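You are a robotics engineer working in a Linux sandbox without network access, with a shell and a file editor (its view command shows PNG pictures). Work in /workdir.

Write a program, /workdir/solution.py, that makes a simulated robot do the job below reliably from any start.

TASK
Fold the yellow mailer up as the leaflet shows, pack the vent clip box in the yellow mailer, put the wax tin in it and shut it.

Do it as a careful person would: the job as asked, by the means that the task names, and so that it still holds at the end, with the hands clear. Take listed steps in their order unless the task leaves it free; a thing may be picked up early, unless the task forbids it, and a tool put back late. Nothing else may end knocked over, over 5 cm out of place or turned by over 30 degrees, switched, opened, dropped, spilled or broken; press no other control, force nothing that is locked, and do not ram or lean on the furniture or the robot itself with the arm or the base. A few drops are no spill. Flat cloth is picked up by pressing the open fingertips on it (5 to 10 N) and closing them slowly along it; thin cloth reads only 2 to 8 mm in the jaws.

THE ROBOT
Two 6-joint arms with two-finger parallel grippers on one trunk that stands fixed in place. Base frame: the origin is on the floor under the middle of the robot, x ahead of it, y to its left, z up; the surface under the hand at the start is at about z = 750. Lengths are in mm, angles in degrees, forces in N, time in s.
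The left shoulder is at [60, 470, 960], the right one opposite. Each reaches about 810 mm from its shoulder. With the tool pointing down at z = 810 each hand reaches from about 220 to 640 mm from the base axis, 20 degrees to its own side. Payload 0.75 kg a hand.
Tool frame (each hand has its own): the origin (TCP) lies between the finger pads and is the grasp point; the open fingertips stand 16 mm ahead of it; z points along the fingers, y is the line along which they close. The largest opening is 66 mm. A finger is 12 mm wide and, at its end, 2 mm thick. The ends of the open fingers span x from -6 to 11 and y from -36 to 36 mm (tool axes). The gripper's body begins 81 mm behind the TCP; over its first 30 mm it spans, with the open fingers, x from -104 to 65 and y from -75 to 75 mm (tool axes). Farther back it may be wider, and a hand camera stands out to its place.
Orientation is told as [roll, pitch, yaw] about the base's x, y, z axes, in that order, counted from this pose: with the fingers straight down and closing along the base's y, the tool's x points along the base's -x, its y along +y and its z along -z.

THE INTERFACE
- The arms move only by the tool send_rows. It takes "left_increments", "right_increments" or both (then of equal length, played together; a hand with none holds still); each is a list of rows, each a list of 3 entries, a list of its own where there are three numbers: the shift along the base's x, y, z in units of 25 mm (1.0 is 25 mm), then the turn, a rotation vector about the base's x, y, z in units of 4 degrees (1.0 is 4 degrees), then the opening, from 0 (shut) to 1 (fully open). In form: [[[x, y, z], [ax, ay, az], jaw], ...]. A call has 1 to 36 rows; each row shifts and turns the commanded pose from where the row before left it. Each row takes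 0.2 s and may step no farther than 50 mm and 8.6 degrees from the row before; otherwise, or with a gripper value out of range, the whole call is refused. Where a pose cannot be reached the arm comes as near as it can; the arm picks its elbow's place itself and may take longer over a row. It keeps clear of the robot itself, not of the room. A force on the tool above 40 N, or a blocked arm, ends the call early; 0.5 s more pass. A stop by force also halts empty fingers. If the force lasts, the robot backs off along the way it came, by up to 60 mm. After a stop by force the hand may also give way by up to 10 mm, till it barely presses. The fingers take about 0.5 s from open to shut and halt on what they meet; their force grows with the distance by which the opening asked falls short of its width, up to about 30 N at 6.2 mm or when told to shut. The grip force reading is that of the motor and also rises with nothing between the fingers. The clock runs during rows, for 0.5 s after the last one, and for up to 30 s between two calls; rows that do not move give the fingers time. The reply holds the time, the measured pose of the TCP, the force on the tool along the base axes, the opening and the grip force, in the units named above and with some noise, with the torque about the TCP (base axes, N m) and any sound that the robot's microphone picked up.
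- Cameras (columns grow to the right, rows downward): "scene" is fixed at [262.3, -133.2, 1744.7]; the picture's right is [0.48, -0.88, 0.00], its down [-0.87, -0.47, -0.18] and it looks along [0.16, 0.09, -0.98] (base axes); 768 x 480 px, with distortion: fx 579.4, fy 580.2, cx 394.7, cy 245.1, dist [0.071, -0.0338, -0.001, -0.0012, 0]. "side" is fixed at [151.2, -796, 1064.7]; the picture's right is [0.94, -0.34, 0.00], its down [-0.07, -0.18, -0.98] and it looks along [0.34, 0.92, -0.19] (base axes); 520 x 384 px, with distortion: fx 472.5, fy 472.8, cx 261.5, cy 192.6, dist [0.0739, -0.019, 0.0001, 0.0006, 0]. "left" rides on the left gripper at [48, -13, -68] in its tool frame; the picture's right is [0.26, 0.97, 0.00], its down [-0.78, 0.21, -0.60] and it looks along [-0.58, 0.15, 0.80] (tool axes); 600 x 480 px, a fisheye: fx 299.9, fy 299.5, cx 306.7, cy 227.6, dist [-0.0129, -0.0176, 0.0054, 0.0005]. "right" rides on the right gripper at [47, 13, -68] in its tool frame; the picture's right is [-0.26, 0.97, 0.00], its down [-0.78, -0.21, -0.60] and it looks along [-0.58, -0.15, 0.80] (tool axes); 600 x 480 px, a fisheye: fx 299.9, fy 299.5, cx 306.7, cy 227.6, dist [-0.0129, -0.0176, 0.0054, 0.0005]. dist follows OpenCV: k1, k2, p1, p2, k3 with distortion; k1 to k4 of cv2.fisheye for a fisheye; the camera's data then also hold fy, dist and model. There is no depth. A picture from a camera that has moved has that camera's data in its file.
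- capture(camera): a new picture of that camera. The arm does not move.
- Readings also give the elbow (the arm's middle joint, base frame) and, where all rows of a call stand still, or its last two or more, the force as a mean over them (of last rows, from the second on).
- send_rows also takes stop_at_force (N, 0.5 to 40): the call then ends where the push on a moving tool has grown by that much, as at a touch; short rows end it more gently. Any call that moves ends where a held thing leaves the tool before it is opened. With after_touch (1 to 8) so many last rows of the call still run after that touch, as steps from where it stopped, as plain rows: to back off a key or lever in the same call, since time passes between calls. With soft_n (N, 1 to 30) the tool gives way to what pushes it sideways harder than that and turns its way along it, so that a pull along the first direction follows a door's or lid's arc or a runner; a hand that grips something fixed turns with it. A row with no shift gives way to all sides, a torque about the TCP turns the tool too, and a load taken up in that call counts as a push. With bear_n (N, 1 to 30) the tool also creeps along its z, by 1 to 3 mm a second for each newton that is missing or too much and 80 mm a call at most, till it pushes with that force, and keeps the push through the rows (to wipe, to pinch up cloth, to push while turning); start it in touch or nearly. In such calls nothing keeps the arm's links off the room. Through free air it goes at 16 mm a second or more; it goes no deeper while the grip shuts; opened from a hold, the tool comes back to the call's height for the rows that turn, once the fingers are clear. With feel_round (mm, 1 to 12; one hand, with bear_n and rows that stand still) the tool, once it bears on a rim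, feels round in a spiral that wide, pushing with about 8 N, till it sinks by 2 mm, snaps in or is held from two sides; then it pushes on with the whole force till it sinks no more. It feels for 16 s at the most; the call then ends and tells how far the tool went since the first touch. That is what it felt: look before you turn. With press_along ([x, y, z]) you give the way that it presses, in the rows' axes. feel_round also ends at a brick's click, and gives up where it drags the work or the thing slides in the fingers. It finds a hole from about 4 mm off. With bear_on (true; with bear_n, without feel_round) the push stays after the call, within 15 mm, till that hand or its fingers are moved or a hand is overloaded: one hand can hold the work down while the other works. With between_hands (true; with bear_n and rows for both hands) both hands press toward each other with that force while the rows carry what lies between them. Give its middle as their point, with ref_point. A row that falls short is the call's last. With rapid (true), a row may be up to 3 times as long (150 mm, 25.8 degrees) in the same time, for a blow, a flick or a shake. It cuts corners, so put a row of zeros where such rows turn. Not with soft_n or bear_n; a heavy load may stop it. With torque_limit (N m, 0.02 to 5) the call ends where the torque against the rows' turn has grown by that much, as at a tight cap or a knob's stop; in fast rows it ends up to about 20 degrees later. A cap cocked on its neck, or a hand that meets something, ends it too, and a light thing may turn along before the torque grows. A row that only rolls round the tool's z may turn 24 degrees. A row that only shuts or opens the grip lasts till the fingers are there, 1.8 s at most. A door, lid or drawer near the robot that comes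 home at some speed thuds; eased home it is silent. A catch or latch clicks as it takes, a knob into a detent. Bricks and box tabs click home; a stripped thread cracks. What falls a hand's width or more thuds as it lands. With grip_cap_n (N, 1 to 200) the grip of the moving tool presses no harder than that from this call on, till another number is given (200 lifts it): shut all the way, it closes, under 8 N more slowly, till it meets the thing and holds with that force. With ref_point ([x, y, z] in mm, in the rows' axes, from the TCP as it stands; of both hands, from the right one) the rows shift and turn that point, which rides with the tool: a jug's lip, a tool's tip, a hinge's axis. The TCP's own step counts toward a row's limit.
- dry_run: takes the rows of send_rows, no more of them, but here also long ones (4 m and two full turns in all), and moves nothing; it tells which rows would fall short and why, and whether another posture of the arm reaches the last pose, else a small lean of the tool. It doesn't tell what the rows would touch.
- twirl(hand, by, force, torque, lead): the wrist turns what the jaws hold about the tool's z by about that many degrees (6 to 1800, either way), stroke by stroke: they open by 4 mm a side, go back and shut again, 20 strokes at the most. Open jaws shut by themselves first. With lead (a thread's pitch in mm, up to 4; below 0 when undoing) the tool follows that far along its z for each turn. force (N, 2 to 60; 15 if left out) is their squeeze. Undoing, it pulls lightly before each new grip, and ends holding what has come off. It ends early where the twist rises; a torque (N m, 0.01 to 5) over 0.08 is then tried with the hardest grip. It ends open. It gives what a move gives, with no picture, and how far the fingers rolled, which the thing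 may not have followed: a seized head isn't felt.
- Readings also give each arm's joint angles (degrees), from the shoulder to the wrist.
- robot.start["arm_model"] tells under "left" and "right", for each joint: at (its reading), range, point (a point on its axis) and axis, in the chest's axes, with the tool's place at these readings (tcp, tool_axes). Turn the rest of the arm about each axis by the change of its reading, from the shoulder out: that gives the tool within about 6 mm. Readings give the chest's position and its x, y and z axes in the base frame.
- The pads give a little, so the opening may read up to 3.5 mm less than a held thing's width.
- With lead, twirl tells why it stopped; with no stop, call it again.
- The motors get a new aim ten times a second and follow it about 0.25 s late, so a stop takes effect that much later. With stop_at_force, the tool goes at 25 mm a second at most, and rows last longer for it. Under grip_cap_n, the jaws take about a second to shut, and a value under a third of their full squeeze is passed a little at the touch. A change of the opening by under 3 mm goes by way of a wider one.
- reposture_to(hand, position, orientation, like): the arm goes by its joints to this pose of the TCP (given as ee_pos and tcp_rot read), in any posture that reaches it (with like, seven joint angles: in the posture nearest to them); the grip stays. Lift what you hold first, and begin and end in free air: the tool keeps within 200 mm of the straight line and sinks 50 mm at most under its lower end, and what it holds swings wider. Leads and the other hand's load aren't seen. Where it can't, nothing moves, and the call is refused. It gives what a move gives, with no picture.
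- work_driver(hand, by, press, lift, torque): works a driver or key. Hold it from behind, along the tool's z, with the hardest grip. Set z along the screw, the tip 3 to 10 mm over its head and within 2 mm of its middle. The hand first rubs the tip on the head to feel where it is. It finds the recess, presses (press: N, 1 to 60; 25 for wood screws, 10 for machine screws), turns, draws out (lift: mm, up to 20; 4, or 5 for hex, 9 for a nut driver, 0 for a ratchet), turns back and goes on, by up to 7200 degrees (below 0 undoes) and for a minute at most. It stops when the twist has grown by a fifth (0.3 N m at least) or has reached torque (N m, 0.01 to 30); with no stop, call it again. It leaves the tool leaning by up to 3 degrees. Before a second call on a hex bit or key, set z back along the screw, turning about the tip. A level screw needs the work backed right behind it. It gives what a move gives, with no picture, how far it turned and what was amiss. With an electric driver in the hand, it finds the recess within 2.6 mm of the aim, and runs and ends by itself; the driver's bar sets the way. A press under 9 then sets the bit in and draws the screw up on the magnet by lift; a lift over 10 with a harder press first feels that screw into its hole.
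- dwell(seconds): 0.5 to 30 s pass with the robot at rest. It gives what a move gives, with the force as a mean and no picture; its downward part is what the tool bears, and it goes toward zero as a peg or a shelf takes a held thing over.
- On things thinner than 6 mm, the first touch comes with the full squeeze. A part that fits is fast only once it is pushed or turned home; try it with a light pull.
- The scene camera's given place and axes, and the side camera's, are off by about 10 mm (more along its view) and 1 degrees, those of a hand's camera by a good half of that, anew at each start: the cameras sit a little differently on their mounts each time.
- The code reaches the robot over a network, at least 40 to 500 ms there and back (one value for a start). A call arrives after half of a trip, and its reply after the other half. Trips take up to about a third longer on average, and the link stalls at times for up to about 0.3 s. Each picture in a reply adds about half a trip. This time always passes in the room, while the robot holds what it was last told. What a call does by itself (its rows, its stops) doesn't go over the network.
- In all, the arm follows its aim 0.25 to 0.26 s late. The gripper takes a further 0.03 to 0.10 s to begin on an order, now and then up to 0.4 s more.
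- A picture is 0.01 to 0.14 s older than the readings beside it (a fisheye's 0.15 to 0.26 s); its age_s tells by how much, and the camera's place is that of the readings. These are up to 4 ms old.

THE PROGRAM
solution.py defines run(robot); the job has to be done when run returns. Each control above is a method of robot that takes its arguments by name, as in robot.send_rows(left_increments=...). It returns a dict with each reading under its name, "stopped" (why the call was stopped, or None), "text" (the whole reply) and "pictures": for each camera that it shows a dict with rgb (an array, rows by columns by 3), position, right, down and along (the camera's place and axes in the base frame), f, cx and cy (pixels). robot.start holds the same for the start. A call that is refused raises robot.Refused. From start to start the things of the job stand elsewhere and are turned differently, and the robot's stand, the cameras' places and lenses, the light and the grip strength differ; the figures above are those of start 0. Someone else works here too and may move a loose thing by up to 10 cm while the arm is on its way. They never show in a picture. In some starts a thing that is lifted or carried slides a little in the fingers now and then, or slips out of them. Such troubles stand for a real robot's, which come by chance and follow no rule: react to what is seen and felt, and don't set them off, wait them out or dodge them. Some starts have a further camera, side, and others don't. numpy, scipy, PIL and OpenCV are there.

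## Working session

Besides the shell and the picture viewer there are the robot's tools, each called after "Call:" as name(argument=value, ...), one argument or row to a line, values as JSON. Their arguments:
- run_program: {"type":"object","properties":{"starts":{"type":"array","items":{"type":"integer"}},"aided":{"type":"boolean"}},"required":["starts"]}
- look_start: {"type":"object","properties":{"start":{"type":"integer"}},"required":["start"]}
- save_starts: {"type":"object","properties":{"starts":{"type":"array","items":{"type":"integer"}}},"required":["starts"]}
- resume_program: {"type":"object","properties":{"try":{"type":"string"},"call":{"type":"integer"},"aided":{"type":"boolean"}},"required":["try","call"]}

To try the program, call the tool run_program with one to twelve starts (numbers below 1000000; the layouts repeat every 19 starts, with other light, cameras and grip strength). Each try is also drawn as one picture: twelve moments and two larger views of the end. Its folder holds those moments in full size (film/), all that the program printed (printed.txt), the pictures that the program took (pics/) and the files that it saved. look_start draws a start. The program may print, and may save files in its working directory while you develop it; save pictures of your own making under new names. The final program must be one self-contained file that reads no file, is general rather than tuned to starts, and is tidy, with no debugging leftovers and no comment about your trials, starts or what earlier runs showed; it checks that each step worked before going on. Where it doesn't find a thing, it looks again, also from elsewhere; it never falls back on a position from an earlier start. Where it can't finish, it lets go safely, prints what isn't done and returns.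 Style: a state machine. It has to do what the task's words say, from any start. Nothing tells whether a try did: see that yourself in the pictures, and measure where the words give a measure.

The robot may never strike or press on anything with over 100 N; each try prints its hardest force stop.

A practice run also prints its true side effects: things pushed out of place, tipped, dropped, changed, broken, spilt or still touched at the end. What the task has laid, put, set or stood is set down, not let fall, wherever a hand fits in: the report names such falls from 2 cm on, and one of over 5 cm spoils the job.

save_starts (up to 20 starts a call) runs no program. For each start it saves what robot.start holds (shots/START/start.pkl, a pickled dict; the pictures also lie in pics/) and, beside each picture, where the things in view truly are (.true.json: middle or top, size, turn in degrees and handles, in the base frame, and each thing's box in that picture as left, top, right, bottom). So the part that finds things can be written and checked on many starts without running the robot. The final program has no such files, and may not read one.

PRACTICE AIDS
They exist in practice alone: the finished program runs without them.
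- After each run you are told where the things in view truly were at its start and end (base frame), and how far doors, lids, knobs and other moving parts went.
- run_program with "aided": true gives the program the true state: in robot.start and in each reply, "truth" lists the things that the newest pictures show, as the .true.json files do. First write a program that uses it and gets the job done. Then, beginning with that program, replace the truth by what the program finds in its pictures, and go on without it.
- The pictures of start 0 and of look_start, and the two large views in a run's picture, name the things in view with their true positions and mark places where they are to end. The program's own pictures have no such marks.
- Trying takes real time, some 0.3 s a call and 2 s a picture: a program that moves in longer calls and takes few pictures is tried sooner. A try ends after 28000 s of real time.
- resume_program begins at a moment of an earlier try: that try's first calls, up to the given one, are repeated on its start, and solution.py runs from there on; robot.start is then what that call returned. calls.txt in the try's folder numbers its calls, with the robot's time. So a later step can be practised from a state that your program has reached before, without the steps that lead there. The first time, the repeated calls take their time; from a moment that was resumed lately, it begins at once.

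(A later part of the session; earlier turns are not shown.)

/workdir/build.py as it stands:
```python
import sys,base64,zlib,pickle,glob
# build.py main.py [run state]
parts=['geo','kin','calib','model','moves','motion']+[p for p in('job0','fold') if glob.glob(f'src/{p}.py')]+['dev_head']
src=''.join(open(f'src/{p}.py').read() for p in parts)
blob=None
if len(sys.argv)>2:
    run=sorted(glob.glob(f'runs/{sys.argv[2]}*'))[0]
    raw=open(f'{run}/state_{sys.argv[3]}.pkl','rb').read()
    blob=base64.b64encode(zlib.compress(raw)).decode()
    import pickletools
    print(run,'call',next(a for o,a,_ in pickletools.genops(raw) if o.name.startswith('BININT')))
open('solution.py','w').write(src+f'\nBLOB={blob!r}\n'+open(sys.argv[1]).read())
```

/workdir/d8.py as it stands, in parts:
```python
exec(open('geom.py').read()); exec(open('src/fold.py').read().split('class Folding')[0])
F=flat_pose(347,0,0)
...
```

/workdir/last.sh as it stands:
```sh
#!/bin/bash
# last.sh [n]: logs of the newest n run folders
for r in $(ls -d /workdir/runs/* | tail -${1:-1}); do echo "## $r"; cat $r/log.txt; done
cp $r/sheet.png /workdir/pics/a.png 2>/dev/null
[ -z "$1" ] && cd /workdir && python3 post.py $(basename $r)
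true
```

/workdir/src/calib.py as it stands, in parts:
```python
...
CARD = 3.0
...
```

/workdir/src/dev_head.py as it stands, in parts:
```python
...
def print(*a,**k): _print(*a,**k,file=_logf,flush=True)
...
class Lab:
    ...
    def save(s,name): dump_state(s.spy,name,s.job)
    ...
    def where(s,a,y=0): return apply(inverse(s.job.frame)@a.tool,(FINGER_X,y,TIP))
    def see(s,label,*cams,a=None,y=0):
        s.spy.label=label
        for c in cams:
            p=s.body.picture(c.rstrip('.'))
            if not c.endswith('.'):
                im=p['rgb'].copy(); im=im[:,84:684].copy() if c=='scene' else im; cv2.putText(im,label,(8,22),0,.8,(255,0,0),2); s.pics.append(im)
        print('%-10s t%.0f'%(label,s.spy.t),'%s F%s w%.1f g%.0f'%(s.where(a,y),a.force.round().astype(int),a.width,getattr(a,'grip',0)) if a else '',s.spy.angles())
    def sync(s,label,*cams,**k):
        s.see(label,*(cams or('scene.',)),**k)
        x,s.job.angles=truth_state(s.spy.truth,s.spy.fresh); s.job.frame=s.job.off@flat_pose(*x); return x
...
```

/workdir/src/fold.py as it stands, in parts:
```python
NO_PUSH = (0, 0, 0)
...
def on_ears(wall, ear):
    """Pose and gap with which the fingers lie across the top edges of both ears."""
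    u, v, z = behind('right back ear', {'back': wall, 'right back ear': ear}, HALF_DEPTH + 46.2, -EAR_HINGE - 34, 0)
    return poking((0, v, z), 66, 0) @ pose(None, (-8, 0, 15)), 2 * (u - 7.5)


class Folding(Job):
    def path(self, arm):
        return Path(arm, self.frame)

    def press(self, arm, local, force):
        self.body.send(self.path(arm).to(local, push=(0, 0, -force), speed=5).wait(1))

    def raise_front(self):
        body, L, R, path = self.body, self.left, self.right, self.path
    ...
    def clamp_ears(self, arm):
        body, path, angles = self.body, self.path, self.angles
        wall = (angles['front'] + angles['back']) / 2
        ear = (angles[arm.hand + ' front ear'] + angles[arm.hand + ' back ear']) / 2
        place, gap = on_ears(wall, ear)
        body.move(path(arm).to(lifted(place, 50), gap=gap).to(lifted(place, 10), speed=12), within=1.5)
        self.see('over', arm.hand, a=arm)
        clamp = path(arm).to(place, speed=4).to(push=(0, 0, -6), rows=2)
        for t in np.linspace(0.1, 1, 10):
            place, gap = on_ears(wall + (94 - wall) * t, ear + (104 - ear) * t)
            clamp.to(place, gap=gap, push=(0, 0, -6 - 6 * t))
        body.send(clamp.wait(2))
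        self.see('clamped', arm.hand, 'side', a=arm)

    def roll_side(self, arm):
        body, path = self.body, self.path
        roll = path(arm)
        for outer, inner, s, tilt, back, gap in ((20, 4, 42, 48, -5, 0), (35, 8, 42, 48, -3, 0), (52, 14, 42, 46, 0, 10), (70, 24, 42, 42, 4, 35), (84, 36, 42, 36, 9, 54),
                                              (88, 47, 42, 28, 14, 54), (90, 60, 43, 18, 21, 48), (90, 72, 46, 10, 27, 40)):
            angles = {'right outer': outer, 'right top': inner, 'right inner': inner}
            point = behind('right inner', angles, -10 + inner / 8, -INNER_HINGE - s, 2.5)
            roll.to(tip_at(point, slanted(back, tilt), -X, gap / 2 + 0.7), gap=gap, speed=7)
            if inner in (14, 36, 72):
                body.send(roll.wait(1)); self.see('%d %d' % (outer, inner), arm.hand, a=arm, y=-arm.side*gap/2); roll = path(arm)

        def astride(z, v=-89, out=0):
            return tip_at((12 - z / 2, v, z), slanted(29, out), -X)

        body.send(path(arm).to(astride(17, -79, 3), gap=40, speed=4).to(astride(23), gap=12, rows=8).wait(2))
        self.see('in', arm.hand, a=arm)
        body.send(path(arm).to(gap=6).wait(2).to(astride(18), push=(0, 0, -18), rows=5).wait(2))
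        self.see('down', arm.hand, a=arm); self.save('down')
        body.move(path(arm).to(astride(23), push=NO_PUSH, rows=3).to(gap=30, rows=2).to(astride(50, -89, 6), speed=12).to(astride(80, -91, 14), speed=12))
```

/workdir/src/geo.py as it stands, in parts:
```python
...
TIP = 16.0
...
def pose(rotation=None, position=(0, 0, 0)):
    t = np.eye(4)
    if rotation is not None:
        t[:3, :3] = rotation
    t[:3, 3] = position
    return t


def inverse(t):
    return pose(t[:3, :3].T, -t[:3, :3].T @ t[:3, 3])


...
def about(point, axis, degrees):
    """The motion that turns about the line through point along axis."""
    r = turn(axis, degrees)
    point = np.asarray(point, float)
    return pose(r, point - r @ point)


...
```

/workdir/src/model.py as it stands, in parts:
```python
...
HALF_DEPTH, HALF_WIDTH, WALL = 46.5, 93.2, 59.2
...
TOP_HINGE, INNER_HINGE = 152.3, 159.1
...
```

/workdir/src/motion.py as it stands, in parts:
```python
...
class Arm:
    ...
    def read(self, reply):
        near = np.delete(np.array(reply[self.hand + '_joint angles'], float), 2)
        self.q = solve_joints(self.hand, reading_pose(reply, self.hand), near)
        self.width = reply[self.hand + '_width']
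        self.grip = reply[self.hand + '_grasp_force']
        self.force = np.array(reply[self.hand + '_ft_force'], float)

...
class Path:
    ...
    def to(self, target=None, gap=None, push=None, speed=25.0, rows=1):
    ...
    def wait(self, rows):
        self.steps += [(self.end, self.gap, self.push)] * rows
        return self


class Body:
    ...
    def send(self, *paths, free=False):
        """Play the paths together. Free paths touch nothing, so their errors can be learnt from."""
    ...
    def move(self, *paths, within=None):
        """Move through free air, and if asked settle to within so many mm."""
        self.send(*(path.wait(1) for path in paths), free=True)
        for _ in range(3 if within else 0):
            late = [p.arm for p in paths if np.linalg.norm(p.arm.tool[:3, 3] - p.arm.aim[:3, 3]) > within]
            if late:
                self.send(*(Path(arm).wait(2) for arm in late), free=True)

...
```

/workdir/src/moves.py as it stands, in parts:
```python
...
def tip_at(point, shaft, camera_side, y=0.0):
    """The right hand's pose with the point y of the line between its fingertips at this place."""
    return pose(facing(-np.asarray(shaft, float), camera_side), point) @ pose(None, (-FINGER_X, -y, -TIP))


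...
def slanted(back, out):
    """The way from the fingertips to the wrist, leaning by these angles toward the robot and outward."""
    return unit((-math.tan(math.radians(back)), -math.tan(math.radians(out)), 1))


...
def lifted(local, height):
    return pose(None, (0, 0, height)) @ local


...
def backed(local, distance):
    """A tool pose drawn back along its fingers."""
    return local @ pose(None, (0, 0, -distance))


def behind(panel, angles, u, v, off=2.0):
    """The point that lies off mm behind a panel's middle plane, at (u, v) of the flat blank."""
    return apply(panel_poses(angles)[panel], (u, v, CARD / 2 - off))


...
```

Call:
resume_program(
  try="027_start14",
  call=126,
  aided=true,
)

```text
start 14: the program ran to its end; ended at 367 s after 36 calls; force stops 0; side effects: mailer right front ear is still touched; mailer right back ear is still touched; picture: runs/036_start14/film.png
truly, at the start (base frame, mm): yellow mailer middle [370.0, 50.0, 751.0], turned -90.0 degrees; vent clip box middle [470.0, 282.0, 758.0], turned 16.0 degrees; yellow mailer inside top [374.0, 50.0, 753.0], turned -90.0 degrees; wax tin middle [354.0, -222.0, 758.0], turned -72.0 degrees; yellow mailer left inner wall middle [370.0, 238.0, 751.0], turned to -0.0 degrees (shut 90.0, open 0.0); yellow mailer left wall top middle [370.0, 206.0, 751.0], turned to -0.0 degrees (shut 90.0, open 0.0); yellow mailer left outer wall middle [370.0, 173.0, 751.0], turned to -0.0 degrees (shut 90.0, open 0.0); yellow mailer left front ear middle [296.0, 160.0, 751.0], turned to -0.0 degrees (shut 90.0, open 0.0); yellow mailer left back ear middle [445.0, 160.0, 751.0], turned to 0.0 degrees (shut 90.0, open 0.0); yellow mailer right front ear middle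 [296.0, -60.0, 751.0], turned to -0.0 degrees (shut 90.0, open 0.0); yellow mailer right outer wall middle [370.0, -73.0, 751.0], turned to -0.0 degrees (shut 90.0, open 0.0); yellow mailer right wall top middle [370.0, -106.0, 751.0], turned to -0.0 degrees (shut 90.0, open 0.0); pivot cap middle [315.0, 415.0, 756.0], turned -90.0 degrees; yellow mailer right inner wall middle [370.0, -138.0, 751.0], turned to -0.0 degrees (shut 90.0, open 0.0); yellow mailer front wall middle [294.0, 50.0, 751.0], turned to 0.0 degrees (shut 90.0, open 0.0); yellow mailer left lid wing middle [520.0, 153.0, 751.0], turned to 0.0 degrees (shut 90.0, open 0.0)
truly, at the end (base frame, mm): yellow mailer middle [345.0, -2.0, 751.0], turned -88.0 degrees; vent clip box middle [470.0, 282.0, 758.0], turned 16.0 degrees; yellow mailer inside top [349.0, -2.0, 753.0], turned -88.0 degrees; wax tin middle [364.0, -295.0, 758.0], turned -103.0 degrees; yellow mailer right front ear middle [315.0, -86.0, 782.0], turned to 110.4 degrees (shut 90.0, open 0.0); yellow mailer left wall top middle [341.0, 88.0, 812.0], turned to 72.2 degrees (shut 90.0, open 0.0); yellow mailer right back ear middle [383.0, -98.0, 783.0], turned to 67.3 degrees (shut 90.0, open 0.0); yellow mailer right outer wall middle [349.0, -125.0, 752.0], turned to 0.7 degrees (shut 90.0, open 0.0); yellow mailer left front ear middle [309.0, 87.0, 783.0], turned to 89.3 degrees (shut 90.0, open 0.0); yellow mailer left inner wall middle [341.0, 84.0, 784.0], turned to 106.8 degrees (shut 90.0, open 0.0); yellow mailer left outer wall middle [341.0, 91.0, 781.0], turned to 89.7 degrees (shut 90.0, open 0.0); yellow mailer right wall top middle [351.0, -158.0, 752.0], turned to -0.1 degrees (shut 90.0, open 0.0); yellow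 mailer left back ear middle [374.0, 89.0, 783.0], turned to 89.3 degrees (shut 90.0, open 0.0); yellow mailer left lid wing middle [409.0, 104.0, 853.0], turned to -0.6 degrees (shut 90.0, open 0.0); yellow mailer right lid wing middle [413.0, -102.0, 854.0], turned to 10.3 degrees (shut 90.0, open 0.0); yellow mailer front wall middle [293.0, -4.0, 780.0], turned to 79.4 degrees (shut 90.0, open 0.0)
truly, parts that move: yellow mailer left inner wall turns from 90 (shut) to 0 (open) degrees: -0 at the start, -0 to 108.5 on the way, 106.8 at the end; yellow mailer left wall top turns from 90 (shut) to 0 (open) degrees: -0 at the start, -0.3 to 85.4 on the way, 72.2 at the end; yellow mailer left outer wall turns from 90 (shut) to 0 (open) degrees: -0 at the start, -0 to 90.5 on the way, 89.7 at the end; yellow mailer left front ear turns from 90 (shut) to 0 (open) degrees: -0 at the start, -0 to 90.7 on the way, 89.3 at the end; yellow mailer left back ear turns from 90 (shut) to 0 (open) degrees: 0 at the start, 0 to 90.8 on the way, 89.3 at the end; yellow mailer right front ear turns from 90 (shut) to 0 (open) degrees: -0 at the start, -0 to 143.6 on the way, 110.4 at the end; yellow mailer right outer wall turns from 90 (shut) to 0 (open) degrees: -0 at the start, -0 to 2.1 on the way, 0.7 at the end; yellow mailer right wall top turns from 90 (shut) to 0 (open) degrees: -0 at the start, -1.1 to -0 on the way, -0.1 at the end
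```

```bash
cd /workdir; ./last.sh
```

```text
## /workdir/runs/036_start14
start      t0  M[347.8   6.5  -0.3] F? 72 B? 71 LFE 87 LBE 86 RFE 85 RBE 85
lifted     t317 [-13.  235.8   8. ] F[-4  2  4] w0.0 g26 M[345.3   4.6  -0.3  30.4  -0.1  10.1] F 62 B 71 LFE 87 LBE 86 RFE 85 RBE 85
under      t322 [ -8.5 202.9   8.9] F[-3  4  4] w0.0 g26 M[347.8   2.   -0.8] F 72 B 70 LFE 87 LBE 86 LO 8 LT 6 LI 5 RFE 85 RBE 85
free       t327  M[347.5  -2.6  -0.5   3.4   2.    0.2] F 72 B? 71 LFE 87 LBE 86 LO 4 LT 3 LI 3 RFE 85 RBE 85
== state under call 142
over       t334 [  0.4 -75.9  67.5] F[-5 -4  3] w42.7 g0 M[347.6  -2.7  -0.6   3.5   2.    0.1] F 72 B 70 LFE? 87 LBE? 86 LO 4 LT 3 LI 3 RFE 85 RBE 85
clamped    t339 [ -1.  -64.7  46.5] F[-5 -5 20] w3.6 g0 M[347.9  -2.7  -0.7] F 92 B 92 LFE? 87 LBE? 86 LO 7 LT 5 LI 4 RFE 100 RBE 101
52 14      t345 [ -9.9 139.5  95.4] F[ 0  2 -6] w10.3 g0 M[348.4  -3.4  -0.9] F 93 B 92 LFE 88 LBE? 86 LO 57 LT 14 LI 7 RFE 102 RBE 103
84 36      t349 [-10.4  54.5  86.7] F[-6  6  4] w53.9 g0 M[351.9 -30.6   5.5] F 82 B 85 LFE 91 LBE 91 LO 90 LT 17 LI 9 RFE 143 RBE 99 RW 14
90 72      t353 [-5.1 49.  28.9] F[-4  6  4] w40.3 g0 M[349.9 -20.8   4.3] F 80 B 81 LFE 89 LBE 89 LO 89 LT 85 LI 69 RFE 134 RBE 82 RW? 14
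   ! 155 stopped in row 12 (left hand): the held thing left the tool; the commanded pose is now the measured one
in         t358 [-0.5 88.  21.2] F[  3 -11  -5] w12.7 g0 M[344.5  -3.4   2.8] F 80 B? 78 LFE 89 LBE 89 LO 90 LT 70 LI 107 RFE 112 RBE 68 RW 10
down       t362 [ 1.5 89.1 20.1] F[-9 11 33] w8.3 g22 M[344.9  -2.4   1.9] F 80 B? 77 LFE 90 LBE 90 LO 90 LT 73 LI 107 RFE 110 RBE 67 RW 10
== state down call 159
rolled     t366  M[344.6  -2.    2.3] F 79 B? 78 LFE 89 LBE 89 LO 90 LT 72 LI 107 RFE 110 RBE 67 RW 10
== state roll1 call 162
  ~135 start r: f+-front -4@2/21; f--front 3@2/21  
  ~137 lifted l: f--left inner 4@2/6; f+-left inner 4@4/6  
  ~160 down l: f+-left front ear -1@2/12; f+-left back ear 3@2/12; f--left front ear 4@2/12  
```

View /workdir/pics/a.png

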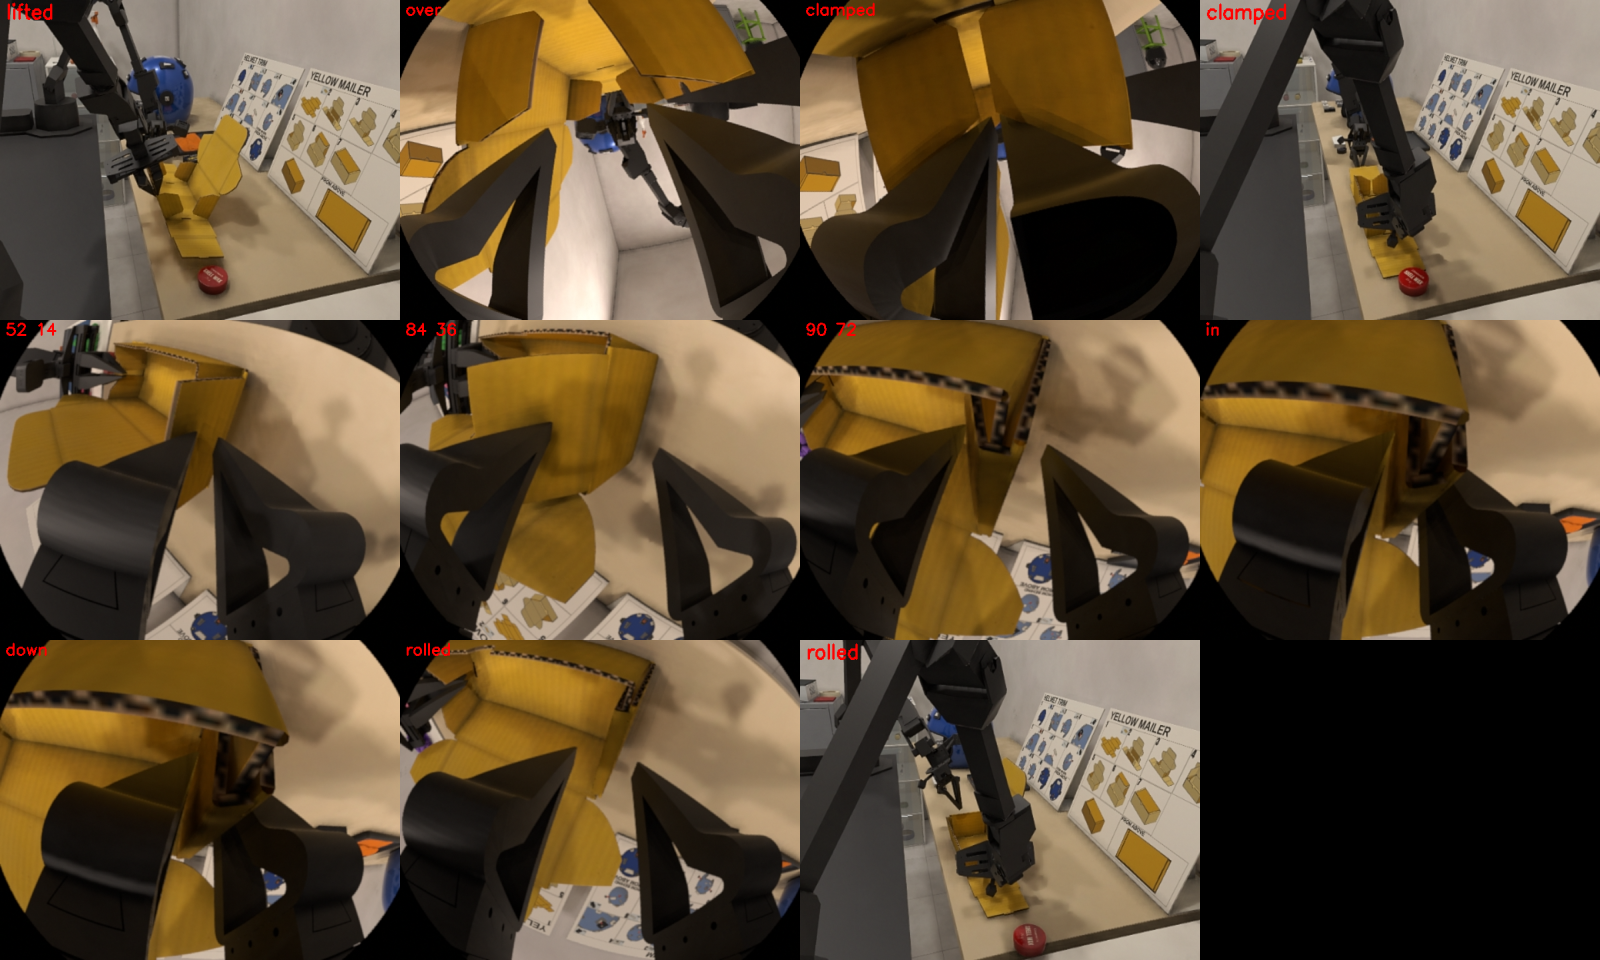

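```bash
cd /workdir; cat > exp22.py <<'EOF'
def main(lab,body,L,R):
    job=lab.job; path=job.path; lab.sync('start','left.','right.')
    job.clamp_ears(R); lab.save('clamped'); arm=L
    for outer, inner, s, tilt, back, gap in ((20, 4, 42, 48, -5, 0), (35, 8, 42, 48, -3, 0), (52, 14, 42, 46, 0, 10), (61,19,42,44,2,22),(70, 24, 42, 42, 4, 35),(75,28,42,40,5,42),(80,32,42,38,7,48), (84, 36, 42, 36, 9, 54)):
        angles = {'right outer': outer, 'right top': inner, 'right inner': inner}
        point = behind('right inner', angles, -10 + inner / 8, -INNER_HINGE - s, 2.5)
        body.send(path(arm).to(tip_at(point, slanted(back, tilt), -X, gap / 2 + 0.7), gap=gap, speed=7).wait(1))
        if outer>50:
            lab.see('%d %d' % (outer, inner), 'left','right', a=arm, y=-arm.side*gap/2); print('      R',lab.where(R),R.force.round())
EOF
python3 build.py exp22.py 036 under
```

```text
runs/036_start14 call 142
```

Call:
resume_program(
  try="036_start14",
  call=142,
  aided=true,
)

```text
start 14: the program ran to its end; ended at 367 s after 30 calls; force stops 0; side effects: mailer left inner is still touched; mailer right front ear is still touched; mailer right dust is still touched; mailer right back ear is still touched; picture: runs/037_start14/film.png
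truly, at the start (base frame, mm): yellow mailer middle [370.0, 50.0, 751.0], turned -90.0 degrees; vent clip box middle [470.0, 282.0, 758.0], turned 16.0 degrees; yellow mailer inside top [374.0, 50.0, 753.0], turned -90.0 degrees; wax tin middle [354.0, -222.0, 758.0], turned -72.0 degrees; yellow mailer left inner wall middle [370.0, 238.0, 751.0], turned to -0.0 degrees (shut 90.0, open 0.0); yellow mailer left wall top middle [370.0, 206.0, 751.0], turned to -0.0 degrees (shut 90.0, open 0.0); yellow mailer left outer wall middle [370.0, 173.0, 751.0], turned to -0.0 degrees (shut 90.0, open 0.0); yellow mailer left front ear middle [296.0, 160.0, 751.0], turned to -0.0 degrees (shut 90.0, open 0.0); yellow mailer left back ear middle [445.0, 160.0, 751.0], turned to 0.0 degrees (shut 90.0, open 0.0); yellow mailer right front ear middle [296.0, -60.0, 751.0], turned to -0.0 degrees (shut 90.0, open 0.0); yellow mailer right outer wall middle [370.0, -73.0, 751.0], turned to -0.0 degrees (shut 90.0, open 0.0); yellow mailer right wall top middle [370.0, -106.0, 751.0], turned to -0.0 degrees (shut 90.0, open 0.0); pivot cap middle [315.0, 415.0, 756.0], turned -90.0 degrees; yellow mailer right inner wall middle [370.0, -138.0, 751.0], turned to -0.0 degrees (shut 90.0, open 0.0); yellow mailer front wall middle [294.0, 50.0, 751.0], turned to 0.0 degrees (shut 90.0, open 0.0); yellow mailer left lid wing middle [520.0, 153.0, 751.0], turned to 0.0 degrees (shut 90.0, open 0.0)
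truly, at the end (base frame, mm): yellow mailer middle [352.0, -34.0, 751.0], turned -84.0 degrees; vent clip box middle [470.0, 282.0, 758.0], turned 16.0 degrees; yellow mailer inside top [356.0, -34.0, 753.0], turned -84.0 degrees; wax tin middle [364.0, -294.0, 758.0], turned -103.0 degrees; yellow mailer left wall top middle [343.0, 57.0, 814.0], turned to 15.3 degrees (shut 90.0, open 0.0); yellow mailer right front ear middle [321.0, -111.0, 781.0], turned to 145.0 degrees (shut 90.0, open 0.0); yellow mailer left inner wall middle [345.0, 45.0, 843.0], turned to 7.8 degrees (shut 90.0, open 0.0); yellow mailer right back ear middle [390.0, -117.0, 781.0], turned to 102.2 degrees (shut 90.0, open 0.0); yellow mailer left outer wall middle [343.0, 58.0, 781.0], turned to 90.5 degrees (shut 90.0, open 0.0); yellow mailer left lid wing middle [399.0, 74.0, 855.0], turned to -0.4 degrees (shut 90.0, open 0.0); yellow mailer left back ear middle [373.0, 58.0, 781.0], turned to 90.5 degrees (shut 90.0, open 0.0); yellow mailer front wall middle [303.0, -39.0, 781.0], turned to 83.2 degrees (shut 90.0, open 0.0); yellow mailer left front ear middle [314.0, 52.0, 782.0], turned to 90.5 degrees (shut 90.0, open 0.0); yellow mailer right outer wall middle [364.0, -157.0, 752.0], turned to 0.0 degrees (shut 90.0, open 0.0); yellow mailer back wall middle [401.0, -29.0, 781.0], turned to 84.7 degrees (shut 90.0, open 0.0); yellow mailer right lid wing middle [415.0, -131.0, 855.0], turned to 11.4 degrees (shut 90.0, open 0.0)
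truly, parts that move: yellow mailer left inner wall turns from 90 (shut) to 0 (open) degrees: -0 at the start, -0 to 14.4 on the way, 7.8 at the end; yellow mailer left wall top turns from 90 (shut) to 0 (open) degrees: -0 at the start, -0.3 to 18.9 on the way, 15.3 at the end; yellow mailer left outer wall turns from 90 (shut) to 0 (open) degrees: -0 at the start, -0 to 90.5 on the way, 90.5 at the end; yellow mailer left front ear turns from 90 (shut) to 0 (open) degrees: -0 at the start, -0 to 90.5 on the way, 90.5 at the end; yellow mailer left back ear turns from 90 (shut) to 0 (open) degrees: 0 at the start, 0 to 90.5 on the way, 90.5 at the end; yellow mailer right front ear turns from 90 (shut) to 0 (open) degrees: -0 at the start, -0 to 145.3 on the way, 145 at the end; yellow mailer right outer wall turns from 90 (shut) to 0 (open) degrees: -0 at the start, -0 to 1.9 on the way, 0 at the end; yellow mailer right wall top turns from 90 (shut) to 0 (open) degrees: -0 at the start, -1.1 to -0 on the way, -0.2 at the end
```

```bash
cd /workdir; ./last.sh
```

```text
## /workdir/runs/037_start14
start      t0  M[348.6  -3.   -1.    3.8   2.    0.9] F 72 B? 71 LFE 87 LBE 86 LO 4 LT 3 LI 3 RFE 85 RBE 85
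over       t337 [ -0.  -74.3  69.4] F[ 2  1 -3] w42.6 g0 M[348.8  -3.3  -1.1   3.6   2.    0.5] F 72 B 70 LFE? 87 LBE? 86 LO 4 LT 3 LI 3 RFE 85 RBE 85
clamped    t342 [ -1.1 -63.7  46.6] F[-5 -4 23] w5.5 g0 M[349.1  -3.3  -1.2] F 93 B 93 LFE? 87 LBE? 86 LO 7 LT 5 LI 4 RFE 103 RBE 104
== state clamped call 152
52 14      t350 [-10.  138.6  95.8] F[-1  1 -7] w10.2 g0 M[349.3  -3.4  -1.2] F 93 B 93 LFE 88 LBE? 86 LO 57 LT 14 LI 7 RFE 105 RBE 105
      R [ -1.2 -63.   46.7] [-4. -3. 20.]
61 19      t354 [  2.6 130.7 101.1] F[-2 14 -3] w20.8 g0 M[354.5  -6.2  -3.9] F 93 B 93 LFE? 88 LBE? 86 LO 59 LT 14 LI 7 RFE 107 RBE 110
      R [  0.8 -64.2  46.5] [-4. -4. 22.]
70 24      t357 [  6.1 113.5  98.7] F[-9 24  6] w33.1 g0 M[365.2 -23.7  -0.7] F 92 B 93 LFE 88 LBE? 86 LO 59 LT 14 LI 7 RFE 111 RBE 116 RW 6
      R [ 18.1 -76.7  46.3] [ -1. -10.  21.]
75 28      t360 [ 12.1 102.4  97.9] F[-11  30  12] w40.4 g0 M[373.6 -34.5   0.7] F 92 B 93 LFE 88 LBE? 86 LO 58 LT 15 LI 7 RFE 113 RBE 119 RW 9
      R [ 29.1 -85.1  45.9] [ -0. -16.  23.]
80 32      t362 [17.3 93.5 91.7] F[-12  34  14] w46.1 g0 M[378.8 -42.5   2.1] F 92 B 93 LFE 88 LBE? 86 LO 58 LT 16 LI 7 RFE 117 RBE 120 RW 13
      R [ 36.4 -91.1  45.4] [  1. -18.  22.]
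84 36      t365 [-9.1 52.6 87.4] F[-5  8  4] w54.2 g0 M[352.2 -34.2   5.6] F 83 B 85 LFE 90 LBE 90 LO 90 LT 15 LI 8 RFE 145 RBE 102 RW 12
      R [ -2.2 -71.1  28.6] [1. 0. 3.]
```

```bash
cd /workdir; python3 - <<'EOF'
s=open('src/fold.py').read()
s=s.replace("""        body.send(clamp.wait(2))
        self.see('clamped', arm.hand, 'side', a=arm)""","""        place, gap = on_ears(89, 104)
        body.send(clamp.wait(2).to(place, gap=gap, push=(0, 0, -9), rows=3).wait(2))
        self.see('clamped', arm.hand, a=arm)""")
open('src/fold.py','w').write(s)
EOF
cat > exp22.py <<'EOF'
def main(lab,body,L,R):
    job=lab.job; path=job.path; lab.sync('start','left.','right.')
    job.clamp_ears(R); lab.save('clamped')
    job.roll_side(L)
    lab.sync('rolled','left','right')
    lab.save('roll1')
EOF
python3 build.py exp22.py 036 under
```

```text
runs/036_start14 call 142
```

Call:
resume_program(
  try="036_start14",
  call=142,
  aided=true,
)

```text
start 14: the program ran to its end; ended at 371 s after 22 calls; force stops 0; side effects: mailer right front ear is still touched; mailer right back ear is still touched; picture: runs/038_start14/film.png
truly, at the start (base frame, mm): yellow mailer middle [370.0, 50.0, 751.0], turned -90.0 degrees; vent clip box middle [470.0, 282.0, 758.0], turned 16.0 degrees; yellow mailer inside top [374.0, 50.0, 753.0], turned -90.0 degrees; wax tin middle [354.0, -222.0, 758.0], turned -72.0 degrees; yellow mailer left inner wall middle [370.0, 238.0, 751.0], turned to -0.0 degrees (shut 90.0, open 0.0); yellow mailer left wall top middle [370.0, 206.0, 751.0], turned to -0.0 degrees (shut 90.0, open 0.0); yellow mailer left outer wall middle [370.0, 173.0, 751.0], turned to -0.0 degrees (shut 90.0, open 0.0); yellow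 mailer left front ear middle [296.0, 160.0, 751.0], turned to -0.0 degrees (shut 90.0, open 0.0); yellow mailer left back ear middle [445.0, 160.0, 751.0], turned to 0.0 degrees (shut 90.0, open 0.0); yellow mailer right front ear middle [296.0, -60.0, 751.0], turned to -0.0 degrees (shut 90.0, open 0.0); yellow mailer right outer wall middle [370.0, -73.0, 751.0], turned to -0.0 degrees (shut 90.0, open 0.0); yellow mailer right wall top middle [370.0, -106.0, 751.0], turned to -0.0 degrees (shut 90.0, open 0.0); pivot cap middle [315.0, 415.0, 756.0], turned -90.0 degrees; yellow mailer right inner wall middle [370.0, -138.0, 751.0], turned to -0.0 degrees (shut 90.0, open 0.0); yellow mailer front wall middle [294.0, 50.0, 751.0], turned to 0.0 degrees (shut 90.0, open 0.0); yellow mailer left lid wing middle [520.0, 153.0, 751.0], turned to 0.0 degrees (shut 90.0, open 0.0)
truly, at the end (base frame, mm): yellow mailer middle [351.0, -9.0, 751.0], turned -92.0 degrees; vent clip box middle [470.0, 282.0, 758.0], turned 16.0 degrees; yellow mailer inside top [355.0, -9.0, 753.0], turned -92.0 degrees; wax tin middle [352.0, -255.0, 758.0], turned -62.0 degrees; yellow mailer right back ear middle [377.0, -95.0, 780.0], turned to 104.9 degrees (shut 90.0, open 0.0); yellow mailer right front ear middle [320.0, -92.0, 780.0], turned to 106.1 degrees (shut 90.0, open 0.0); yellow mailer left wall top middle [354.0, 81.0, 810.0], turned to 93.9 degrees (shut 90.0, open 0.0); yellow mailer left front ear middle [327.0, 82.0, 780.0], turned to 89.3 degrees (shut 90.0, open 0.0); yellow mailer left outer wall middle [355.0, 85.0, 781.0], turned to 89.5 degrees (shut 90.0, open 0.0); yellow mailer left inner wall middle [354.0, 77.0, 781.0], turned to 85.4 degrees (shut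 90.0, open 0.0); yellow mailer right lid wing middle [399.0, -114.0, 855.0], turned to 1.0 degrees (shut 90.0, open 0.0); yellow mailer right outer wall middle [347.0, -132.0, 752.0], turned to 0.7 degrees (shut 90.0, open 0.0); yellow mailer left lid wing middle [405.0, 93.0, 855.0], turned to 1.2 degrees (shut 90.0, open 0.0); yellow mailer left back ear middle [382.0, 80.0, 780.0], turned to 89.4 degrees (shut 90.0, open 0.0); yellow mailer back wall middle [399.0, -10.0, 781.0], turned to 87.6 degrees (shut 90.0, open 0.0); yellow mailer front wall middle [304.0, -7.0, 781.0], turned to 87.3 degrees (shut 90.0, open 0.0)
truly, parts that move: yellow mailer left inner wall turns from 90 (shut) to 0 (open) degrees: -0 at the start, -0 to 99.9 on the way, 85.4 at the end; yellow mailer left wall top turns from 90 (shut) to 0 (open) degrees: -0 at the start, -0 to 99.3 on the way, 93.9 at the end; yellow mailer left outer wall turns from 90 (shut) to 0 (open) degrees: -0 at the start, -0 to 90.4 on the way, 89.5 at the end; yellow mailer left front ear turns from 90 (shut) to 0 (open) degrees: -0 at the start, -0 to 90.1 on the way, 89.3 at the end; yellow mailer left back ear turns from 90 (shut) to 0 (open) degrees: 0 at the start, 0 to 90.1 on the way, 89.4 at the end; yellow mailer right front ear turns from 90 (shut) to 0 (open) degrees: -0 at the start, -0 to 107 on the way, 106.1 at the end; yellow mailer right outer wall turns from 90 (shut) to 0 (open) degrees: -0 at the start, -0 to 1.9 on the way, 0.7 at the end; yellow mailer right wall top turns from 90 (shut) to 0 (open) degrees: -0 at the start, -0.2 to -0 on the way, -0.2 at the end
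```

```bash
cd /workdir; ./last.sh
```

```text
## /workdir/runs/038_start14
start      t0  M[348.6  -3.   -1.    3.8   2.    0.9] F 72 B? 71 LFE 87 LBE 86 LO 4 LT 3 LI 3 RFE 85 RBE 85
over       t337 [ -2.4 -75.4  67.4] F[0 0 4] w42.5 g0 M[348.8  -3.4  -1.1   3.6   1.9   0.5] F 72 B 70 LFE? 87 LBE? 86 LO 4 LT 3 LI 3 RFE 85 RBE 85
clamped    t343 [ -0.8 -63.1  49.7] F[5 4 4] w13.4 g0 M[349.2  -3.4  -1.2] F 87 B 87 LFE? 87 LBE? 86 LO 7 LT 5 LI 4 RFE 103 RBE 104
== state clamped call 151
52 14      t348 [-10.3 138.8  96. ] F[ 2  1 -6] w10.3 g0 M[349.5  -4.6  -1.6] F 87 B 87 LFE 87 LBE? 86 LO 57 LT 12 LI 7 RFE 103 RBE 105
84 36      t353 [-6.3 55.3 85.8] F[-4  8  4] w54.4 g0 M[350.2  -4.8  -1.9] F 87 B 87 LFE 90 LBE 90 LO 90 LT 48 LI 12 RFE 103 RBE 104
90 72      t357 [-3.7 51.2 30.9] F[-4  6  4] w39.8 g0 M[351.2  -8.7  -2.2] F 87 B 88 LFE 90 LBE 90 LO 90 LT 99 LI 40 RFE 106 RBE 108
   ! 158 stopped in row 13 (left hand): the held thing left the tool; the commanded pose is now the measured one
in         t361 [-2.4 83.2 25.6] F[-1  1 -1] w12.0 g0 M[351.2  -9.4  -1.9] F 87 B 88 LFE 89 LBE 89 LO 90 LT 80 LI 100 RFE 107 RBE 108
   ! 160 heard: click
down       t365 [-1.5 82.7 24. ] F[-1 -2 32] w8.7 g22 M[351.4  -9.3  -2.1] F 87 B 88 LFE 89 LBE 89 LO 90 LT 93 LI 88 RFE 106 RBE 105
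== state down call 161
rolled     t369  M[351.5  -8.8  -2. ] F 87 B 88 LFE 89 LBE 89 LO 90 LT 94 LI 85 RFE 106 RBE 105
== state roll1 call 164
  ~162 down l: f+-left front ear -1@2/12; f+-left back ear 3@2/12; f--left front ear 4@2/12  
```

```bash
cd /workdir; python3 - <<'EOF'
s=open('src/fold.py').read()
s=s.replace("""        def astride(z, v=-89, out=0):
            return tip_at((12 - z / 2, v, z), slanted(29, out), -X)

""","")
s=s.replace("class Folding(Job):",'''def astride(z, v=-89, out=0):
    """A side wall between the fingers."""
    return tip_at((12 - z / 2, v, z), slanted(29, out), -X)


class Folding(Job):''')
s=s.replace("push=(0, 0, -18), rows=5","push=(0, 0, -14), rows=5")
s=s.replace("""        self.see('down', arm.hand, a=arm); self.save('down')
        body.move(path(arm).to(astride(23), push=NO_PUSH, rows=3).to(gap=30, rows=2).to(astride(50, -89, 6), speed=12).to(astride(80, -91, 14), speed=12))
""","""        self.see('down', arm.hand, a=arm)

    def leave_side(self, arm):
        self.body.move(self.path(arm).to(astride(23), push=NO_PUSH, rows=3).to(gap=30, rows=2).to(astride(50, -89, 6), speed=12).to(astride(80, -91, 14), speed=12))

    def get_under_second(self, arm, holder):
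        body, path = self.body, self.path
        grip = inverse(path(holder).frame) @ holder.tool @ path(holder).flip
        under = tip_at((-12, -202, 9), slanted(-5, 48), -X)
        edge = (0, -HALF_WIDTH - CARD / 2, 0)
        body.move(path(arm).to(lifted(backed(path(arm).here, 45), 20), push=NO_PUSH, speed=8).to(pose(None, (0, -50, 50)) @ under, gap=0).to(pose(None, (0, -32, 0)) @ under),
                  path(holder).to(grip, push=NO_PUSH, gap=0).wait(12).to(lifted(about(edge, X, 11) @ grip, 8), speed=3))
        self.see('lifted', 'side', a=arm)
        body.move(path(arm).to(under, speed=8))
        body.send(path(holder).to(about(grip[:3, 3] + TIP * grip[:3, 2], X, -4) @ grip, speed=3).to(push=(0, 0, -7), rows=2).wait(1))
        self.see('under', arm.hand, a=arm)
""")
open('src/fold.py','w').write(s)
EOF
cat > exp23.py <<'EOF'
def main(lab,body,L,R):
    job=lab.job; path=job.path; lab.sync('start','left.','right.')
    job.get_under_second(R,L)
    job.roll_side(R); lab.save('down2')
    job.leave_side(R); job.leave_side(L)
    lab.sync('rolled','left','right','side')
    lab.save('roll2')
EOF
python3 build.py exp23.py 038 down
```

```text
runs/038_start14 call 161
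```

Call:
resume_program(
  try="038_start14",
  call=161,
  aided=true,
)

```text
start 14: the program ran to its end; ended at 412 s after 22 calls; force stops 0; side effects: none; picture: runs/039_start14/film.png
truly, at the start (base frame, mm): yellow mailer middle [370.0, 50.0, 751.0], turned -90.0 degrees; vent clip box middle [470.0, 282.0, 758.0], turned 16.0 degrees; yellow mailer inside top [374.0, 50.0, 753.0], turned -90.0 degrees; wax tin middle [354.0, -222.0, 758.0], turned -72.0 degrees; yellow mailer left inner wall middle [370.0, 238.0, 751.0], turned to -0.0 degrees (shut 90.0, open 0.0); yellow mailer left wall top middle [370.0, 206.0, 751.0], turned to -0.0 degrees (shut 90.0, open 0.0); yellow mailer left outer wall middle [370.0, 173.0, 751.0], turned to -0.0 degrees (shut 90.0, open 0.0); yellow mailer left front ear middle [296.0, 160.0, 751.0], turned to -0.0 degrees (shut 90.0, open 0.0); yellow mailer left back ear middle [445.0, 160.0, 751.0], turned to 0.0 degrees (shut 90.0, open 0.0); yellow mailer right front ear middle [296.0, -60.0, 751.0], turned to -0.0 degrees (shut 90.0, open 0.0); yellow mailer right outer wall middle [370.0, -73.0, 751.0], turned to -0.0 degrees (shut 90.0, open 0.0); yellow mailer right wall top middle [370.0, -106.0, 751.0], turned to -0.0 degrees (shut 90.0, open 0.0); pivot cap middle [315.0, 415.0, 756.0], turned -90.0 degrees; yellow mailer right inner wall middle [370.0, -138.0, 751.0], turned to -0.0 degrees (shut 90.0, open 0.0); yellow mailer front wall middle [294.0, 50.0, 751.0], turned to 0.0 degrees (shut 90.0, open 0.0); yellow mailer left lid wing middle [520.0, 153.0, 751.0], turned to 0.0 degrees (shut 90.0, open 0.0)
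truly, at the end (base frame, mm): yellow mailer middle [360.0, -13.0, 751.0], turned -92.0 degrees; vent clip box middle [470.0, 282.0, 758.0], turned 16.0 degrees; yellow mailer inside top [364.0, -13.0, 753.0], turned -92.0 degrees; wax tin middle [353.0, -243.0, 758.0], turned -64.0 degrees; yellow mailer right wall top middle [357.0, -103.0, 811.0], turned to 83.9 degrees (shut 90.0, open 0.0); yellow mailer left wall top middle [364.0, 77.0, 811.0], turned to 84.4 degrees (shut 90.0, open 0.0); yellow mailer right front ear middle [329.0, -102.0, 780.0], turned to 89.3 degrees (shut 90.0, open 0.0); yellow mailer right inner wall middle [357.0, -99.0, 783.0], turned to 95.3 degrees (shut 90.0, open 0.0); yellow mailer right outer wall middle [357.0, -106.0, 781.0], turned to 89.5 degrees (shut 90.0, open 0.0); yellow mailer left front ear middle [336.0, 78.0, 780.0], turned to 89.3 degrees (shut 90.0, open 0.0); yellow mailer left inner wall middle [363.0, 74.0, 783.0], turned to 94.9 degrees (shut 90.0, open 0.0); yellow mailer left outer wall middle [364.0, 81.0, 781.0], turned to 89.5 degrees (shut 90.0, open 0.0); yellow mailer left lid wing middle [415.0, 89.0, 855.0], turned to 1.1 degrees (shut 90.0, open 0.0); yellow mailer right back ear middle [385.0, -104.0, 780.0], turned to 89.4 degrees (shut 90.0, open 0.0); yellow mailer right lid wing middle [407.0, -118.0, 855.0], turned to 1.1 degrees (shut 90.0, open 0.0); yellow mailer left back ear middle [391.0, 76.0, 780.0], turned to 89.4 degrees (shut 90.0, open 0.0)
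truly, parts that move: yellow mailer left inner wall turns from 90 (shut) to 0 (open) degrees: -0 at the start, -0 to 108.1 on the way, 94.9 at the end; yellow mailer left wall top turns from 90 (shut) to 0 (open) degrees: -0 at the start, -0 to 99.3 on the way, 84.4 at the end; yellow mailer left outer wall turns from 90 (shut) to 0 (open) degrees: -0 at the start, -0 to 90.4 on the way, 89.5 at the end; yellow mailer left front ear turns from 90 (shut) to 0 (open) degrees: -0 at the start, -0 to 90.1 on the way, 89.3 at the end; yellow mailer left back ear turns from 90 (shut) to 0 (open) degrees: 0 at the start, 0 to 90.1 on the way, 89.4 at the end; yellow mailer right front ear turns from 90 (shut) to 0 (open) degrees: -0 at the start, -0 to 107 on the way, 89.3 at the end; yellow mailer right outer wall turns from 90 (shut) to 0 (open) degrees: -0 at the start, -0.3 to 90.4 on the way, 89.5 at the end; yellow mailer right wall top turns from 90 (shut) to 0 (open) degrees: -0 at the start, -0.2 to 99.1 on the way, 83.9 at the end
```

```bash
cd /workdir; ./last.sh
```

```text
## /workdir/runs/039_start14
start      t0  M[350.8  -9.9  -1.7] F 87 B 88 LFE 89 LBE 89 LO 90 LT 83 LI 97 RFE 106 RBE 105
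lifted     t374 [  -4.4 -229.5   17. ] F[-4 -2  9] w0.0 g26 M[350.6  -6.9  -2.1  22.  -10.9   0.5] F 87 B 88 LFE 89 LBE 89 LO 90 LT 85 LI 96 RFE? 106 RBE? 105
under      t380 [  -5.6 -203.1   14.4] F[-3 -4 14] w0.0 g26 M[349.8  -8.3  -1.8] F 87 B 88 LFE 90 LBE 90 LO 90 LT 86 LI 94 RFE? 106 RBE? 105 RO 10 RT 6 RI 6
52 14      t385 [ -11.5 -143.8   90.7] F[ 0 -3 -6] w10.4 g0 M[349.3  -8.6  -2.2] F 87 B? 88 LFE 90 LBE 90 LO 90 LT 87 LI 94 RFE 85 RBE? 105 RO 55 RT 9 RI 7
84 36      t390 [ -7.1 -59.7  80.5] F[-5 -8  4] w54.1 g0 M[349.4  -8.7  -2.2] F? 87 B? 88 LFE 90 LBE 90 LO 90 LT 87 LI 94 RFE 90 RBE 90 RO 90 RT 50 RI 12
90 72      t394 [ -5.6 -55.8  25.4] F[-2 -6  4] w40.1 g0 M[349.6  -8.8  -2.2] F 87 B? 87 LFE 90 LBE 90 LO 90 LT 87 LI 94 RFE 90 RBE 90 RO 90 RT 99 RI 46
   ! 175 stopped in row 13 (right hand): the held thing left the tool; the commanded pose is now the measured one
in         t398 [ -2.9 -87.5  20. ] F[ 0  1 -1] w15.1 g0 M[349.4  -8.9  -2.2] F? 87 B? 87 LFE 90 LBE 90 LO 90 LT 87 LI 94 RFE 89 RBE 89 RO 90 RT 80 RI 100
   ! 177 heard: click
down       t402 [ -2.  -87.4  19.2] F[-4  1 27] w8.5 g21 M[350.   -8.7  -1.9] F? 87 B? 87 LFE 90 LBE 90 LO 90 LT 87 LI 94 RFE 90 RBE 90 RO 90 RT 83 RI 98
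== state down2 call 178
rolled     t410  M[360.4 -12.9  -2.1] F? 88 B? 88 LFE 89 LBE 89 LO 90 LT 84 LI 95 RFE 89 RBE 89 RO 90 RT 84 RI 95
== state roll2 call 183
  ~164 start r: rail-right wing 3@0/29  
  ~164 start l: f--left top -7@16/29; f--left inner -6@16/29; f--left front ear -6@16/29  
  ~166 lifted r: f+-right inner 3@2/6; f--right inner 3@2/6  
  ~179 down r: f+-right front ear -6@2/12; f+-right back ear 2@2/12; d405-tuck 4@0/12  
  ~180 down l: f+-left outer -5@2/12; f--left inner -3@2/12; f+-left top -3@2/12  
```

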